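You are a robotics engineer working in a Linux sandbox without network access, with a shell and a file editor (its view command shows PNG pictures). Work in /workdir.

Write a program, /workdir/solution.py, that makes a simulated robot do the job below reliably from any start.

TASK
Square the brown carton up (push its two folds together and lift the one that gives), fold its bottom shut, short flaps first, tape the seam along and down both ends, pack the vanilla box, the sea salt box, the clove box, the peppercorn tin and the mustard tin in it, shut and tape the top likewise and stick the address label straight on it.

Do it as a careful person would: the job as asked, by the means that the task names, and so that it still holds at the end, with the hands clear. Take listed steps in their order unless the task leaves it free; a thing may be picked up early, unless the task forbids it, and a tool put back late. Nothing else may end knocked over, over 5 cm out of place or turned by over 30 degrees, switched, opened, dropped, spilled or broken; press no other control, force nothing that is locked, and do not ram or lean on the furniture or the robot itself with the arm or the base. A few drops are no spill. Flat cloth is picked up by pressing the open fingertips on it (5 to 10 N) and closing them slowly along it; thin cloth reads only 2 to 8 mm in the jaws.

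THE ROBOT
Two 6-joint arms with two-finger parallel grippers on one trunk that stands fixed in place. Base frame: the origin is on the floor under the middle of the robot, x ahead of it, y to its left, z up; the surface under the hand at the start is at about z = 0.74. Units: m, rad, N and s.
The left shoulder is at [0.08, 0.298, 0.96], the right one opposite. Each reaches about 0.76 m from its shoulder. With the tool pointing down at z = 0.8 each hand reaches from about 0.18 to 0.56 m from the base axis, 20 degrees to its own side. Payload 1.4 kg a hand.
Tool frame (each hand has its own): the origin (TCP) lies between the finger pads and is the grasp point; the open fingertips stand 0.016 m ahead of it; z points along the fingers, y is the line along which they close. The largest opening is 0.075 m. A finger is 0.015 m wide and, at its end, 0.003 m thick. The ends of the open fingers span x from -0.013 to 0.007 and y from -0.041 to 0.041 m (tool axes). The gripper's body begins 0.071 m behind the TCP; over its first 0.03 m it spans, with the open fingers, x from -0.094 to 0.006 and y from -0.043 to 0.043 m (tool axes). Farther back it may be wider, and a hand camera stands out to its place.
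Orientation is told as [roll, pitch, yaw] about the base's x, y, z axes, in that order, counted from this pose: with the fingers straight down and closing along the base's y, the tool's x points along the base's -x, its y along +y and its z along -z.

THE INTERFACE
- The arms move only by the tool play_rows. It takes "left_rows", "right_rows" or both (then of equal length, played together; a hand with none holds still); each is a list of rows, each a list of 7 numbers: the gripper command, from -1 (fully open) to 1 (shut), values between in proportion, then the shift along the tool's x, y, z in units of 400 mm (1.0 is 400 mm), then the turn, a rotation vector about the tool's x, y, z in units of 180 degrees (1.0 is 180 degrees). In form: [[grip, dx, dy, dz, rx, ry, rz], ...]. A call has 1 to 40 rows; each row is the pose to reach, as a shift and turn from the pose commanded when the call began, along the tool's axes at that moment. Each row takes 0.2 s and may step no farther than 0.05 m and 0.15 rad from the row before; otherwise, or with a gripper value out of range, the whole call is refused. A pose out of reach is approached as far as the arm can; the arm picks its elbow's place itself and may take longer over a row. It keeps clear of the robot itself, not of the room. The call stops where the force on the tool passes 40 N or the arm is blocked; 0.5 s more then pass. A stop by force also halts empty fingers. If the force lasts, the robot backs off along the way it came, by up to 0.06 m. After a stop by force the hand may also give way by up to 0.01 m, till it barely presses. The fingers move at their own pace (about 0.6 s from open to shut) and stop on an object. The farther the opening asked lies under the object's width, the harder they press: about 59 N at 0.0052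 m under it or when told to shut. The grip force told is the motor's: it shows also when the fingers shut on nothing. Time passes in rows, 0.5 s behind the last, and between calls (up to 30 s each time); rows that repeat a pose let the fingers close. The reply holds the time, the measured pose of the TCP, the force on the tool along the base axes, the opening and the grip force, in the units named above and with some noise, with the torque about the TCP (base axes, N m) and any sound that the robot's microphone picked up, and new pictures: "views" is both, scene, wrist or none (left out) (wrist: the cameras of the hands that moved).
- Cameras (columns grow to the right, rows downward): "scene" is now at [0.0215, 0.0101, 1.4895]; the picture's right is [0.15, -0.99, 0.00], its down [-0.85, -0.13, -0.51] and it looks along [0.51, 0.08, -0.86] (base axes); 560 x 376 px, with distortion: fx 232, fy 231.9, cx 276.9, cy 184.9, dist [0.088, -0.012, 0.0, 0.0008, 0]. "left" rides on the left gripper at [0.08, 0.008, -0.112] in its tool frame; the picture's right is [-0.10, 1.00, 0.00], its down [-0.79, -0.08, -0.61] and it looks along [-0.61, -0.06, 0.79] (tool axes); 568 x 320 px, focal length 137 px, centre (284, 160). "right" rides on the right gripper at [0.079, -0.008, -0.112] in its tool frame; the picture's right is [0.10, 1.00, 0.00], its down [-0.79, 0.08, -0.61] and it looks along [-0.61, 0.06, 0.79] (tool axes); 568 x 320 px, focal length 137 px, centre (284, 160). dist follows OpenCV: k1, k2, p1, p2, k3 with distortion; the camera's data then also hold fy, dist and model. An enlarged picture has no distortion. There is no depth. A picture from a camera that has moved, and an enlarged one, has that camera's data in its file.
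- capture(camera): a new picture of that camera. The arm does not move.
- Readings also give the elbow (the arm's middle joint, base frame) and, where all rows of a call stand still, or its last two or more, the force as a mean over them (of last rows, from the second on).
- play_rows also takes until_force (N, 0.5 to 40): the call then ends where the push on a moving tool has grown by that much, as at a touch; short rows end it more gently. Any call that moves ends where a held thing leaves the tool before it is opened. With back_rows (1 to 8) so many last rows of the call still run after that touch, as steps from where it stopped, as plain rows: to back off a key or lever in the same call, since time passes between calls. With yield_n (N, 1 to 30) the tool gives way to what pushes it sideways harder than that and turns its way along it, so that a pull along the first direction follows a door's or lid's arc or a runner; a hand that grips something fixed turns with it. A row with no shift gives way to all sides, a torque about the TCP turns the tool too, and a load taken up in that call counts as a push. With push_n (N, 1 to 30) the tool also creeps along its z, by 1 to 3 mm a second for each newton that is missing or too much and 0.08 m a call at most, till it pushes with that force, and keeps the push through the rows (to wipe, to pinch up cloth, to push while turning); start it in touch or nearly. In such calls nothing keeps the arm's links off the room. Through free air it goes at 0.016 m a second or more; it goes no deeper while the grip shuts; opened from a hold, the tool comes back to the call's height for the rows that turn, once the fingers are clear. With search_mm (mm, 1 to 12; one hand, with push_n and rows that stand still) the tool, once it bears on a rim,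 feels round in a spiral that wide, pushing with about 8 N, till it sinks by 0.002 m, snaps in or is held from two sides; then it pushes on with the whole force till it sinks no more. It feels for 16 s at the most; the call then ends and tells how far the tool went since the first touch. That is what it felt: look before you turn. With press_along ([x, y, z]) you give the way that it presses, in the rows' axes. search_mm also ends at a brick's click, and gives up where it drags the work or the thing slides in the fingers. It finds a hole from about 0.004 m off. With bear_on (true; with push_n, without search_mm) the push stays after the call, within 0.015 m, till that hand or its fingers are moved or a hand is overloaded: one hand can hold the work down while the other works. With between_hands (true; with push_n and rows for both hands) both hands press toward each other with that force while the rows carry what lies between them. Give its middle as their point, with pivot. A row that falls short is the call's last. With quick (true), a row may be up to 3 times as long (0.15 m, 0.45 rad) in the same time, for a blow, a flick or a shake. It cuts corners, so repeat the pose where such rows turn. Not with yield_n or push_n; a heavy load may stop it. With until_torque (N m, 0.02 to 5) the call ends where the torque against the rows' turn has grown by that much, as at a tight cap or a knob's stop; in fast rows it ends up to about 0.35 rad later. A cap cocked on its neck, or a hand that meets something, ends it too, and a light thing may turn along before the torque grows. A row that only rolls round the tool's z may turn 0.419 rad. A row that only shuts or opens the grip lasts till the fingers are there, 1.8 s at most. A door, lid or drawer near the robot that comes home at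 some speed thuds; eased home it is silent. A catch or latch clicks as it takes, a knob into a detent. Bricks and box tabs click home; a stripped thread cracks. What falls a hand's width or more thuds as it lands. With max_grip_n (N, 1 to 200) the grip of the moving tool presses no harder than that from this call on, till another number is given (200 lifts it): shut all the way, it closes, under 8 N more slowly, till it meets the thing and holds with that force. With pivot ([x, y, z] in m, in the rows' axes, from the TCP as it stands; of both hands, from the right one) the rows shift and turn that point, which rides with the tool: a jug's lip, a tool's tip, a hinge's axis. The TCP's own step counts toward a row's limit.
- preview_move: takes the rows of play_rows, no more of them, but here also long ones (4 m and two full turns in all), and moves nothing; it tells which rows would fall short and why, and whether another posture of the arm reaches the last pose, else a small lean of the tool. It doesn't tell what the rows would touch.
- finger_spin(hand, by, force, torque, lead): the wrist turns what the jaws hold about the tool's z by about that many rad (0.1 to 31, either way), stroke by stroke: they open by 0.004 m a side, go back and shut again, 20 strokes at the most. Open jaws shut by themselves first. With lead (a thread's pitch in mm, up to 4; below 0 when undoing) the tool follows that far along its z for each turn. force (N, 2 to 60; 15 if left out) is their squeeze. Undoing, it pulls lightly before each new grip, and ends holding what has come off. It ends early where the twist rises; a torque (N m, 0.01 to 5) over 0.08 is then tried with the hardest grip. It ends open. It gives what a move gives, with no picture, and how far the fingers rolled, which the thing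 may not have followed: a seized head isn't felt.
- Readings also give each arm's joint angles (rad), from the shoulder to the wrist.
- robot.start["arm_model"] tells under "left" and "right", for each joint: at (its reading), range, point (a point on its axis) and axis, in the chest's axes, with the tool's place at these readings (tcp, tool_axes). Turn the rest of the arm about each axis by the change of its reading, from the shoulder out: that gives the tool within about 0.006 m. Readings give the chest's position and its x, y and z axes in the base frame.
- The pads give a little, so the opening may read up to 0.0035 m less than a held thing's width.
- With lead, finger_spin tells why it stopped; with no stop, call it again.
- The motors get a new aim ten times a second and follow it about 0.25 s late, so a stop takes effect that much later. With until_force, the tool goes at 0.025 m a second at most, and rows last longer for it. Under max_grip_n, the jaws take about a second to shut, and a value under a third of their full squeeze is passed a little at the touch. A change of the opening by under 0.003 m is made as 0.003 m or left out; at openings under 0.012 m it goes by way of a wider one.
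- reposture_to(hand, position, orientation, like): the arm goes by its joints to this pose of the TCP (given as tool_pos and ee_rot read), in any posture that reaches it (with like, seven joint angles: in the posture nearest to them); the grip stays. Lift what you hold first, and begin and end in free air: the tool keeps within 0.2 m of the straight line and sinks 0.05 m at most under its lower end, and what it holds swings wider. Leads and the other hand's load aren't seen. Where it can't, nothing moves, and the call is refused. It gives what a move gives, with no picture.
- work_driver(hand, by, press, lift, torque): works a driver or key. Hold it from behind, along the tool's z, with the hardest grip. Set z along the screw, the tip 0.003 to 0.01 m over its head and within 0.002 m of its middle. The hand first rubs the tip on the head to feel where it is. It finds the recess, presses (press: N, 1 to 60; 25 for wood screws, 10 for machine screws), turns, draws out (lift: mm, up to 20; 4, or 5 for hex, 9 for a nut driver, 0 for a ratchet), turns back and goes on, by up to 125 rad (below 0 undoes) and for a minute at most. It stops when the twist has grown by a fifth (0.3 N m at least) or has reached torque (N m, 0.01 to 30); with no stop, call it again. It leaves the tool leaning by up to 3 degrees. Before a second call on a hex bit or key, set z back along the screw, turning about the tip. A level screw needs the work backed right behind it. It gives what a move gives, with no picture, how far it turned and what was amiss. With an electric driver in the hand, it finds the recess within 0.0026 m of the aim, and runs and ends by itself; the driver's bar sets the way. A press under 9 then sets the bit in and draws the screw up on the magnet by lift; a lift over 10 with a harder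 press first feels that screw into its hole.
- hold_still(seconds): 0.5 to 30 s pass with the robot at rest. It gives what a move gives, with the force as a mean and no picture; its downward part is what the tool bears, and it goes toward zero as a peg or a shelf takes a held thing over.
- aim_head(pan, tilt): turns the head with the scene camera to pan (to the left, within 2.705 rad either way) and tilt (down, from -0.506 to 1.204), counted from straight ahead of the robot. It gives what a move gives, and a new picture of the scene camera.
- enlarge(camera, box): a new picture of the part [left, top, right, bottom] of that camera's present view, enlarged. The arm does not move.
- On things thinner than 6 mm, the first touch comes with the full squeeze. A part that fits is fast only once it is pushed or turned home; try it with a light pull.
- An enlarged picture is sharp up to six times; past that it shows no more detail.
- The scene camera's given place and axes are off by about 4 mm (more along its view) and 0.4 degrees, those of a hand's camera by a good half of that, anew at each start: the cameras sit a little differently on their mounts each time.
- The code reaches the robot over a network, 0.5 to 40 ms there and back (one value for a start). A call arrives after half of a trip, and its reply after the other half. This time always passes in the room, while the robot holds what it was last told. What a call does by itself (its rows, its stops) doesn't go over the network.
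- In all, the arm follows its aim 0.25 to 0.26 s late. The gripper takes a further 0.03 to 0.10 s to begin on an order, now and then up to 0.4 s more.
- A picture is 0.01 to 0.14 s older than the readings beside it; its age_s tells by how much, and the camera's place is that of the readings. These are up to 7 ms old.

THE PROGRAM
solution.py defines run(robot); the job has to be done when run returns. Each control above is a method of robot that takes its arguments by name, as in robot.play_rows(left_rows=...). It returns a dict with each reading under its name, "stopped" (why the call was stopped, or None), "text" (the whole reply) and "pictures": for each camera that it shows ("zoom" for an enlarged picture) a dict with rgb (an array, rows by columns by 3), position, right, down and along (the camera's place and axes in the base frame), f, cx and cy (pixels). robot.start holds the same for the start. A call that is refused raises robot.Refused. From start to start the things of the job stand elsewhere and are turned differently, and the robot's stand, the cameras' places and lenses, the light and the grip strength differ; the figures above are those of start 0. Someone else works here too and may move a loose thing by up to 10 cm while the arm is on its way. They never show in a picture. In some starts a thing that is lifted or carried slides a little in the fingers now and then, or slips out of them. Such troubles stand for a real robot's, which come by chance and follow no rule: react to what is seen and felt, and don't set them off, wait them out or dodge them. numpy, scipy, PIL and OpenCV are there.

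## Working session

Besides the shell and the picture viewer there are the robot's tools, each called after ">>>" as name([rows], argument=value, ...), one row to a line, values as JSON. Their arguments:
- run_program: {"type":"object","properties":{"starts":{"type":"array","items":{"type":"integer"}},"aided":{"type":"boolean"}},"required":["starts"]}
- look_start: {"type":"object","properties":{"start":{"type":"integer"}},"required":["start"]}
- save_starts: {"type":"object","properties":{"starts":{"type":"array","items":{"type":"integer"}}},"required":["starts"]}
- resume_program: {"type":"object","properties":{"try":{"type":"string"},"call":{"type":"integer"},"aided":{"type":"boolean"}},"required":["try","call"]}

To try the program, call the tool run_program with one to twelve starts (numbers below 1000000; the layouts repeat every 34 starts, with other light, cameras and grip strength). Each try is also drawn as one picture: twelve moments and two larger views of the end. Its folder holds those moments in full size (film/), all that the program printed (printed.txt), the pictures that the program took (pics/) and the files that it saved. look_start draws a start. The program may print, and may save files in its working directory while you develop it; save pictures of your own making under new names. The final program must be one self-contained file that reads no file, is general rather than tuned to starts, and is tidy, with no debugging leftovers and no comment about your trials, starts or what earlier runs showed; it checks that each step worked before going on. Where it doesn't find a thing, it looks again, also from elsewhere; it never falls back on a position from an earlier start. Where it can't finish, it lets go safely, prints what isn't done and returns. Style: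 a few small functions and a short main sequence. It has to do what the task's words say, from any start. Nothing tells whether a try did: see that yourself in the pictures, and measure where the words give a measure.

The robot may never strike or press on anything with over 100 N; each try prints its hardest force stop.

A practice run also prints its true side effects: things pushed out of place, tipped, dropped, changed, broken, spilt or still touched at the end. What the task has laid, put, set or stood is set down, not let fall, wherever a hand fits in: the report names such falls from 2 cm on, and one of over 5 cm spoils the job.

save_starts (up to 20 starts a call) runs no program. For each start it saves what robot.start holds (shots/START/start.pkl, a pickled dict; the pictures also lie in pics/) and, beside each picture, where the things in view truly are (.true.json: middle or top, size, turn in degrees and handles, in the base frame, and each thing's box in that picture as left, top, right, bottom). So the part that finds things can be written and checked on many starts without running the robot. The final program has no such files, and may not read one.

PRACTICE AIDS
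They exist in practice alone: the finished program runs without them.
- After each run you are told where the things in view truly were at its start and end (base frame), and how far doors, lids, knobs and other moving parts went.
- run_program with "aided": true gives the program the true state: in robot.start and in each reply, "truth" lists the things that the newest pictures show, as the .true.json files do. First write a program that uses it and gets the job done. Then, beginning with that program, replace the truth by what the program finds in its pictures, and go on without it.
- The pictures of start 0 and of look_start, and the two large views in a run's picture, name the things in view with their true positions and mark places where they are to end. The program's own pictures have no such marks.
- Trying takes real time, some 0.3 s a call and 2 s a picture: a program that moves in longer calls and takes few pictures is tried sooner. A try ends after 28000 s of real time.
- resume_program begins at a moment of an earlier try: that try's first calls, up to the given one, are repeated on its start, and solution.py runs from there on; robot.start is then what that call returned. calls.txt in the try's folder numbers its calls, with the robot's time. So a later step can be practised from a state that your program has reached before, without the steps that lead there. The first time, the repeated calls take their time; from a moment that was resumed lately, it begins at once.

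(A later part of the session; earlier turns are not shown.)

View /workdir/pics/a.png

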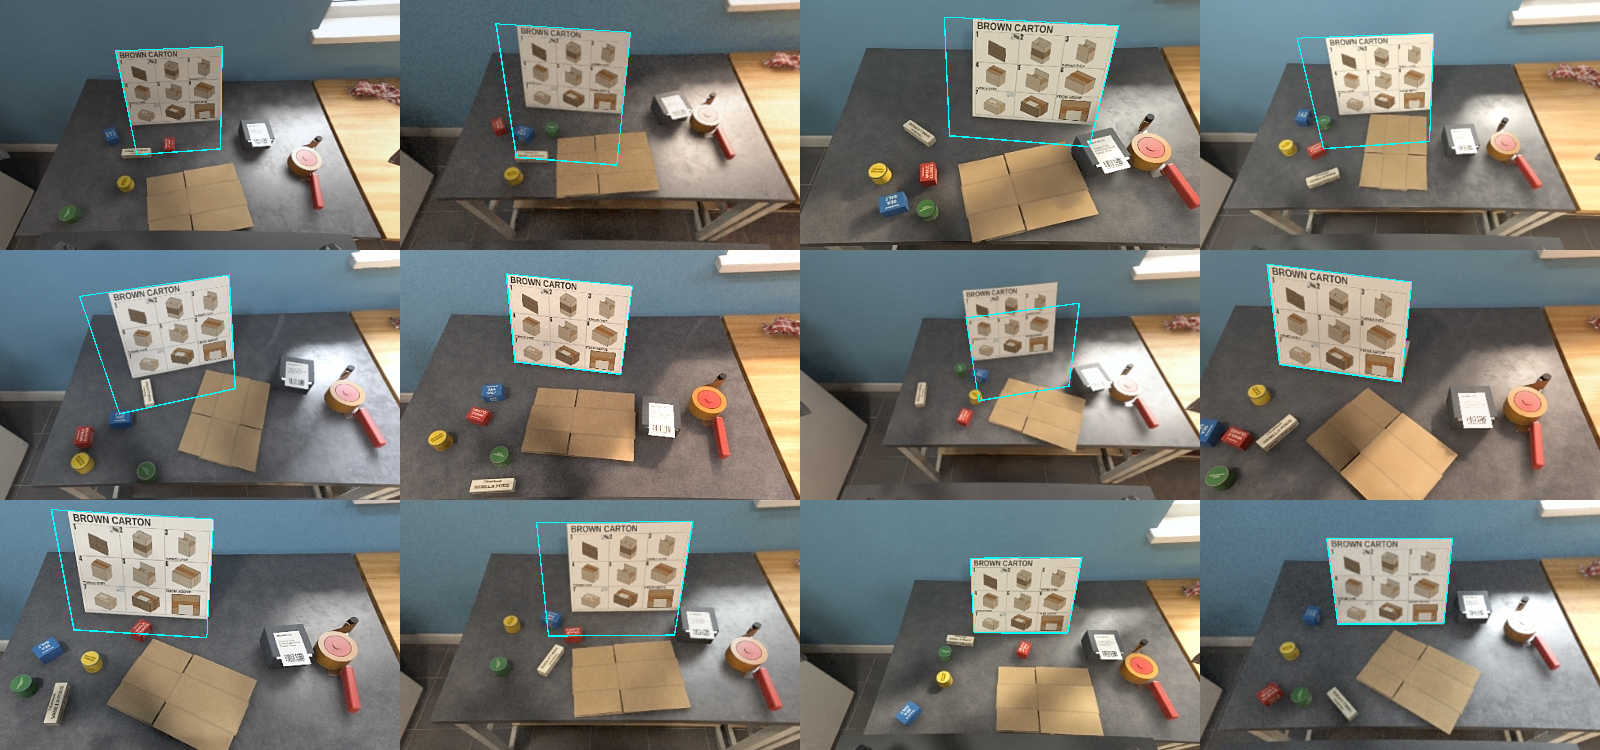

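```bash
cd /workdir && ls && ls src && wc -l src/*.py
```

```text
__pycache__
cal_fit.pkl
cal_sets.pkl
dry
dry.py
e1.py
e2.py
e3.py
e4.py
kin.py
lib0.py
lib1.py
m.sh
maps.py
mk.sh
mont.py
old
pics
rect.py
rep.py
runs
s1.py
shots
solution.py
src
start0
t.py
t0.py
t2.py
tab.py
vis.py
vis0.py
a_motion.py
b_space.py
c_sight.py
d_things.py
dev.py
e10.py
e11.py
e12.py
e13.py
e14.py
e15.py
e16.py
e17.py
e5.py
e6.py
e7.py
e8.py
e9.py
x_flap.py
x_gun.py
x_label.py
x_pack.py
x_spin.py
x_sq.py
x_tape.py
x_top.py
x_turn.py
  252 src/a_motion.py
  132 src/b_space.py
  202 src/c_sight.py
  104 src/d_things.py
  132 src/dev.py
    9 src/e10.py
   14 src/e11.py
    7 src/e12.py
    9 src/e13.py
   13 src/e14.py
    3 src/e15.py
   23 src/e16.py
   45 src/e17.py
   15 src/e5.py
   11 src/e6.py
    9 src/e7.py
   11 src/e8.py
   23 src/e9.py
   35 src/x_flap.py
   24 src/x_gun.py
   29 src/x_label.py
   85 src/x_pack.py
   34 src/x_spin.py
   44 src/x_sq.py
   38 src/x_tape.py
   24 src/x_top.py
   19 src/x_turn.py
 1346 total
```

```bash
cd /workdir && cat src/a_motion.py src/b_space.py
```

```text
import copy

import cv2
import numpy as np
from scipy import ndimage
from scipy.spatial.transform import Rotation

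X, Y, Z = np.eye(3)
DEG = np.pi / 180
DOWN = np.diag([-1.0, 1.0, -1.0])
OPEN, SHUT = 0.075, 0.0
TABLE = 0.74


class Failed(Exception):
    """A step that could not be done."""


# ---------------------------------------------------------------- geometry

def vec(*values):
    return np.array(values, float)


def unit(v):
    return v / np.linalg.norm(v, axis=-1, keepdims=True)


def turn(axis, angle):
    """Rotation matrices about a unit axis, by angles in radians."""
    k = np.cross(np.eye(3), axis)
    angle = np.asarray(angle, float)[..., None, None]
    return np.eye(3) + np.sin(angle) * k + (1 - np.cos(angle)) * (k @ k)


def rx(degrees):
    return turn(X, np.multiply(degrees, DEG))


def ry(degrees):
    return turn(Y, np.multiply(degrees, DEG))


def rz(degrees):
    return turn(Z, np.multiply(degrees, DEG))


def rotvec(R):
    return Rotation.from_matrix(R).as_rotvec()


def apply(R, v):
    return (R @ np.asarray(v, float)[..., None])[..., 0]


def wrap(degrees, period=360):
    return (degrees + period / 2) % period - period / 2


# ---------------------------------------------------------------- arms

LINKS = np.array([[0.02, 0, 0], [0, 0, 0.264], [-0.06, 0, 0.245], [0, 0, 0.074], [0, 0, 0], [0.044, 0, 0.1663]])
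AXES = (Z, Y, Y, Y, X, Z)
LOW = vec(-2.0, -1.53, 0.4, -1.535, -1.535, -2.059)
HIGH = vec(2.0, 2.05, 3.05, 1.535, 1.535, 2.059)
STIFFNESS = vec(80, 80, 80, 10, 10, 10)
STICTION = vec(0.008, 0.012, 0.006, 0.006, 0.005, 0.005)


def forward(base, q):
    """Tool place and axes, and the joints' places and axes, for joint angles q (..., 6)."""
    p, R, places, axes = np.broadcast_to(base, q.shape[:-1] + (3,)), np.eye(3), [], []
    for i, (axis, link) in enumerate(zip(AXES, LINKS)):
        R = R @ turn(axis, q[..., i])
        places.append(p)
        axes.append(R @ axis)
        p = p + R @ link
    return p, R, np.stack(places, -2), np.stack(axes, -2)


def inverse(base, p, R):
    """Joint angles for tool poses, and how far (rad) they stay inside their limits."""
    wrist = p - R @ LINKS[5] - base
    q1 = np.arctan2(wrist[..., 1], wrist[..., 0])
    M = turn(Z, -q1) @ R
    pitch = np.arctan2(M[..., 0, 2], M[..., 2, 2])
    r = np.hypot(wrist[..., 0], wrist[..., 1]) - LINKS[0, 0] - LINKS[3, 2] * np.sin(pitch)
    z = wrist[..., 2] - LINKS[3, 2] * np.cos(pitch)
    upper, fore = np.linalg.norm(LINKS[1:3], axis=1)
    cosine = (r * r + z * z - upper ** 2 - fore ** 2) / (2 * upper * fore)
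    elbow = np.arccos(np.clip(cosine, -1, 1))
    q2 = np.arctan2(r, z) - np.arctan2(fore * np.sin(elbow), upper + fore * np.cos(elbow))
    q3 = elbow - np.arctan2(LINKS[2, 0], LINKS[2, 2])
    q4 = wrap(pitch - q2 - q3, 2 * np.pi)
    q5 = np.arcsin(np.clip(-M[..., 1, 2], -1, 1))
    q = np.stack([q1, q2, q3, q4, q5, np.arctan2(M[..., 1, 0], M[..., 1, 1])], -1)
    return q, np.minimum(np.minimum(q - LOW, HIGH - q).min(-1), 3 * (1 - cosine) - 0.04)


class Hand:
    """One arm: where it is, where it is meant to be, and the command that makes up for its softness."""

    def __init__(self, side, reading):
        self.side, self.sign = side, 1 if side == 'left' else -1
        self.base = vec(0.06, 0.3 * self.sign, 0.96)
        self.tip, self.push, self.opening = np.zeros(3), np.zeros(3), OPEN
        self.mass, self.centre, self.load = 0.0, np.zeros(3), np.zeros((0, 4))
        self.bias, self.heading = np.zeros(6), np.zeros(6)
        self.read(reading)
        self.goal = self.command = self.q

    def read(self, reading):
        R = Rotation.from_euler('xyz', reading[self.side + '_ee_rot']).as_matrix() @ DOWN
        self.q = inverse(self.base, np.array(reading[self.side + '_tool_pos']), R)[0]
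        self.width = reading[self.side + '_width']

    def pose(self, q=None):
        """Place of the working point (tip), and the tool's axes."""
        p, R = forward(self.base, self.q if q is None else q)[:2]
        return p + R @ self.tip, R

    def solve(self, p, R):
        return inverse(self.base, p - R @ self.tip, R)

    def give(self, q, point, force):
        """How far a force at a point of the tool bends the joints."""
        p, R, places, axes = forward(self.base, q)
        return apply(np.cross(axes, (p + R @ point)[..., None, :] - places), force) / STIFFNESS

    def aim(self, q, push, heading):
        """The command under which the arm rests at q and pushes with that force."""
        lead = self.give(q, self.centre, 9.81 * self.mass * Z) + self.give(q, self.tip, push)
        return np.clip(q + lead + self.bias + 0.7 * STICTION * heading, LOW + 0.005, HIGH - 0.005)

    def force(self):
        """The force with which the tip pushes, from how far the joints are bent."""
        bend = self.command - self.aim(self.q, np.zeros(3), np.zeros(6))
        model = np.array([self.give(self.q, self.tip, axis) for axis in np.eye(3)]).T
        return np.linalg.lstsq(model / STICTION[:, None], bend / STICTION, rcond=None)[0]


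def way(p=None, R=None, **more):
    """A waypoint: tip place p and axes R, or joint angles q; opening, push (N) and rows are optional."""
    return dict(p=p, R=R, **more)


class Body:
    """Moves the two hands through waypoints."""

    def __init__(self, robot):
        self.robot = robot
        self.left, self.right = self.hands = Hand('left', robot.start), Hand('right', robot.start)

    def note(self, reply):
        for hand in self.hands:
            hand.read(reply)
        return reply

    def steps(self, hand, start, point, count):
        """Joint angles, pushes and openings on the way from one state to a waypoint."""
        q0, push0, opening = start
        t = np.arange(1, count + 1)[:, None] / count
        if 'q' in point:
            q = q0 + t * (point['q'] - q0)
        else:
            (p0, R0), (p1, R1) = hand.pose(q0), self.end(hand, q0, point)
            q, margin = hand.solve(p0 + t * (p1 - p0), Rotation.from_rotvec(t * rotvec(R1 @ R0.T)).as_matrix() @ R0)
            if margin.min() < -0.02:
                raise Failed('the %s hand cannot reach %s' % (hand.side, p1.round(3)))
        pushes = push0 + t * (np.asarray(point.get('push', push0)) - push0)
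        return [(a, b, point.get('opening', opening)) for a, b in zip(q, pushes)]

    @staticmethod
    def end(hand, q0, point):
        p, R = hand.pose(point.get('q', q0))
        return (p if point['p'] is None else np.asarray(point['p'], float)), (R if point['R'] is None else point['R'])

    def rows_needed(self, hand, start, point, speed):
        (p0, R0), (p1, R1) = hand.pose(start[0]), self.end(hand, start[0], point)
        swing = np.abs(point['q'] - start[0]).max() if 'q' in point else 0
        angle = max(swing, np.linalg.norm(rotvec(R1 @ R0.T)))
        change = np.linalg.norm(point.get('push', start[1]) - start[1])
        rows = max(np.linalg.norm(p1 - p0) / (0.2 * speed), angle / min(0.12, 0.05 + speed), change / 3)
        return max(int(np.ceil(rows - 1e-6)), point.get('rows', 1))

    def move(self, routes, speed=0.2, **options):
        """Take each hand through its waypoints, in step with the other. Tells why it stopped, if it did."""
        routes = {h: r if isinstance(r, list) else [r] for h, r in routes.items()}
        states = {h: [(h.goal, h.push, h.opening)] for h in routes}
        for i in range(max(map(len, routes.values()))):
            points = {h: r[i] if i < len(r) else way() for h, r in routes.items()}
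            count = max(self.rows_needed(h, states[h][-1], points[h], speed) for h in routes)
            for h in routes:
                states[h] += self.steps(h, states[h][-1], points[h], count)
        frames = [{h: (h.command, h.heading, *states[h][0]) for h in routes}]
        for i in range(1, len(next(iter(states.values())))):
            frame = {}
            for h in routes:
                q, push, opening = states[h][i]
                heading = np.clip(frames[-1][h][1] + (q - states[h][i - 1][0]) / 0.006, -1, 1)
                frame[h] = (h.aim(q, push, heading), heading, q, push, opening)
            frames += self.fill(frames[-1], frame)
        return self.play(frames[1:], options)

    @staticmethod
    def fill(before, after):
        """The frames that lead to the next one within the step limits of a row."""
        count = 1
        for h in after:
            (p0, R0), (p1, R1) = forward(h.base, before[h][0])[:2], forward(h.base, after[h][0])[:2]
            count = max(count, int(max(np.linalg.norm(p1 - p0) / 0.046, np.linalg.norm(rotvec(R1 @ R0.T)) / 0.135)) + 1)
        return [{h: (before[h][0] + (after[h][0] - before[h][0]) * k / count, *after[h][1:]) for h in after}
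                for k in range(1, count + 1)]

    def play(self, frames, options):
        while frames:
            rows = {}
            for h in frames[0]:
                p0, R0 = forward(h.base, h.command)[:2]
                p, R = forward(h.base, np.array([f[h][0] for f in frames[:40]]))[:2]
                grip = [1 - 2 * f[h][4] / OPEN for f in frames[:40]]
                rows[h] = np.column_stack([grip, (p - p0) @ R0 / 0.4, rotvec(R0.T @ R) / np.pi])
            far = np.any([(np.abs(r[:, 1:4]).max(1) > 0.98) | (np.linalg.norm(r[:, 4:], axis=1) > 0.9) for r in rows.values()], 0)
            count = int(np.argmax(far)) if far.any() else len(far)
            reply = self.note(self.robot.play_rows(**{h.side + '_rows': r[:count].tolist() for h, r in rows.items()}, **options))
            stopped = reply['stopped']
            for h in rows:
                h.command, h.heading, h.goal, h.push, h.opening = frames[count - 1][h]
                if reply['stopped'] or h.side + ' hand out of reach' in reply['text']:
                    h.command, h.goal, h.push, stopped = h.q, h.q, np.zeros(3), stopped or 'out of reach'
            if stopped:
                return stopped
            frames = frames[count:]

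    def settle(self, *hands):
        """In free air: learn how far the joints rest off their aim, and go to the aim once more."""
        routes = {}
        for h in hands:
            h.bias = h.bias + h.command - h.aim(h.q, h.push, h.heading)
            routes[h], h.goal = way(q=h.goal, rows=2), h.q
        return self.move(routes)

    def track(self, routes, most=6.0, free=np.eye(3), speed=0.08):
        """Like move, but after each waypoint push harder, by `most` N at the most, toward where a hand lags."""
        extra = {h: np.zeros(3) for h in routes}
        for points in zip(*routes.values()):
            stopped = self.move({h: dict(point, push=point['push'] + extra[h]) for h, point in zip(routes, points)}, speed)
            if stopped:
                return stopped
            for h in routes:
                extra[h] = extra[h] + 160 * free @ (h.pose(h.goal)[0] - h.pose()[0])
                extra[h] *= min(1, most / (np.linalg.norm(extra[h]) + 1e-9))


# ---------------------------------------------------------------- shapes and clearance

LENGTH, WIDTH, HEIGHT, FLAP, BOARD = 0.21, 0.15, 0.101, 0.075, 0.0035


def block(centre, R, size):
    """A box as one row of numbers: centre, half sizes and axes."""
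    return np.concatenate([centre, np.divide(size, 2), np.ravel(R)])


TRUNK = [block(vec(0, 0, 0.7), np.eye(3), (0.34, 0.9, 0.39)), block(vec(-0.005, 0, 1.25), np.eye(3), (0.08, 0.08, 0.7))]


def hand_spheres(opening, sign):
    """Spheres (x, y, z, radius) that outline a hand, in its tool frame."""
    spheres = []
    for z in np.arange(0.014, -0.07, -0.012):
        back = np.interp(z, [-0.071, -0.05, -0.02, 0.016], [-0.094, -0.065, -0.035, -0.013])
        thick = np.interp(z, [-0.06, -0.004, 0.016], [0.024, 0.006, 0.003])
        for x in np.linspace(back + 0.002, 0.005, int((0.007 - back) / 0.022) + 2):
            for y in {0.002, max(0.002, thick - 0.002)} if x > 0 or x < back + 0.003 else {thick / 2}:
                spheres += [(x, side * (opening / 2 + y), z, 0.002) for side in (1, -1)]
    spheres += [(x, y, -0.082, 0.012) for x in np.linspace(-0.083, -0.005, 5) for y in np.linspace(-0.032, 0.032, 4)]
    spheres += [(-0.044, 0, z, 0.031) for z in (-0.105, -0.125, -0.145)] + [(-0.044, 0, -0.17, 0.038)]
    spheres += [(x, 0.006 * sign, -0.115, 0.009) for x in np.arange(-0.005, 0.07, 0.015)]
    return np.array(spheres + [(0.08, 0.008 * sign, -0.112, 0.018)])


def arm_spheres(hand, q, opening):
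    """Centres (..., n, 3) and radii of the spheres that outline the hand, wrist and forearm."""
    p, R, joints, _ = forward(hand.base, q)
    own = np.vstack([hand_spheres(opening, hand.sign), hand.load])
    elbow, wrist, knuckle = joints[..., 2:3, :], joints[..., 3:4, :], joints[..., 4:5, :]
    along = np.linspace(0, 1, 7)[:, None]
    links = [elbow + along * (wrist - elbow), (wrist + knuckle) / 2]
    centres = np.concatenate([p[..., None, :] + own[:, :3] @ np.swapaxes(R, -1, -2)] + links, -2)
    return centres, np.concatenate([own[:, 3], np.full(8, 0.042)])


def distance(points, box):
    """Signed distance of points from a box."""
    d = np.abs((points - box[:3]) @ box[6:].reshape(3, 3)) - box[3:6]
    return np.linalg.norm(np.maximum(d, 0), axis=-1) + np.minimum(d.max(-1), 0)


def gaps(hand, q, opening, boxes, spare=0.0):
    """The gap between the arm and each box; what lies within spare of the tip is left out."""
    centres, radii = arm_spheres(hand, q, opening)
    if spare:
        tip = hand.pose(q)[0][..., None, :]
        reach = np.linalg.norm(centres - tip, axis=-1).reshape(-1, len(radii))[0]
        centres, radii = centres[..., reach > spare, :], radii[reach > spare]
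    return np.stack([(distance(centres, box) - radii).min(-1) for box in boxes], -1)


def clearance(hand, q, opening, boxes, spare=0.0):
    return gaps(hand, q, opening, [*TRUNK, *boxes], spare).min(-1)


def attitudes(yaws, leans, rolls):
    """Tool axes for all yaws (where the fingers point), leans (from straight down) and rolls, with their angles."""
    grid = np.stack(np.meshgrid(yaws, leans, rolls, indexing='ij'), -1).reshape(-1, 3)
    return rz(grid[:, 0]) @ ry(-grid[:, 1]) @ DOWN @ rz(grid[:, 2]), grid


def carton_panels(centre, R, shear=90, low=(0, 0, 0, 0), high=(0, 0, 0, 0)):
    """Walls and flaps of the carton. Its axes run along the length, across and up; the walls
    come in the order -y, +x, +y, -x, and the flaps' angles count inward from straight."""
    side = WIDTH * vec(np.cos(shear * DEG), np.sin(shear * DEG), 0)
    corners = np.array([0 * X, LENGTH * X, LENGTH * X + side, side]) - (LENGTH * X + WIDTH * Y) / 2
    panels = []
    for i in range(4):
        a, b = corners[i], corners[(i + 1) % 4]
        run, span = unit(b - a), np.linalg.norm(b - a)
        inward = np.cross(Z, run)
        middle = (a + b) / 2 - inward * BOARD / 2
        panels.append(block(centre + R @ middle, R @ np.column_stack([run, inward, Z]), (span, BOARD, HEIGHT)))
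        for up, angle in ((-1, low[i]), (1, high[i])):
            out = up * Z * np.cos(angle * DEG) + inward * np.sin(angle * DEG)
            at = middle + up * Z * (HEIGHT / 2 - BOARD * (i % 2)) + out * FLAP / 2
            panels.append(block(centre + R @ at, R @ np.column_stack([run, np.cross(out, run), out]), (span - 0.006, BOARD, FLAP)))
    return panels


def route(hand, target, boxes, opening):
    """Joint angles to pass through on a short, free way to the target."""
    def free(path):
        q = np.vstack([np.linspace(a, b, int(np.abs(b - a).max() / 0.05) + 2) for a, b in zip(path, path[1:])])
        return all((gaps(hand, part, opening, boxes) > wanted).all() for part in (q[2::4], q))

    def backed(q):
        p, R = hand.pose(q)
        shifts = np.array([up * Z - back * R[:, 2] for up in (0, 0.04, 0.08, 0.14) for back in (0, 0.04, 0.09)])
        vias, margin = hand.solve(p + shifts, R)
        return vias[margin > -0.02]

    start = hand.goal
    least = gaps(hand, np.array([start, target]), opening, boxes).min(0)
    wanted = np.minimum(0.025, least - 0.25 * np.abs(least) - 0.002)
    chance = np.random.default_rng(0)
    ends = [(a, b) for a in [start, *backed(start)] for b in [target, *backed(target)]]
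    for spread in (0, 0.15, 0.3, 0.5):
        paths = []
        for a, b in ends:
            via = (a + b) / 2 + spread * (chance.normal(size=6) - vec(0, 1, 0, 0, 0, 0))
            paths.append(np.array([start, a, np.clip(via, LOW + 0.05, HIGH - 0.05), b, target]))
        for path in sorted(paths, key=lambda path: np.linalg.norm(np.diff(path, axis=0), axis=1).sum()):
            if free(path):
                return [b for a, b in zip(path, path[1:]) if np.abs(b - a).max() > 1e-4] or [target]
    raise Failed('the %s hand finds no free way' % hand.side)


def arm_boxes(hand):
    """A few boxes round an arm, for the other arm to keep away from."""
    p, R, joints, _ = forward(hand.base, hand.goal)
    boxes = [block(p + R @ vec(-0.044, 0, -0.125), R, (0.11, 0.1, 0.17)), block(p + R @ vec(-0.015, 0, -0.015), R, (0.05, hand.opening + 0.03, 0.06)),
             block(p + R @ vec(0.04, 0, -0.112), R, (0.11, 0.04, 0.04))]
    boxes += [block(s[:3] @ R.T + p, R, 2 * s[3] * np.ones(3)) for s in hand.load]
    return boxes + [block(joints[2] + t * (joints[3] - joints[2]), np.eye(3), (0.08, 0.08, 0.08)) for t in np.linspace(0, 1, 4)]


def travel(body, hand, p, R, boxes, opening=None, speed=0.25):
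    """Bring a hand to a pose through free air."""
    target, margin = hand.solve(np.asarray(p, float), R)
    if margin < 0:
        raise Failed('the %s hand cannot reach %s' % (hand.side, np.round(p, 3)))
    opening = hand.opening if opening is None else opening
    other = body.hands[hand is body.left]
    path = route(hand, target, list(boxes) + arm_boxes(other) + TRUNK, max(opening, hand.opening))
    return body.move({hand: [way(q=q, opening=opening) for q in path]}, speed)
```

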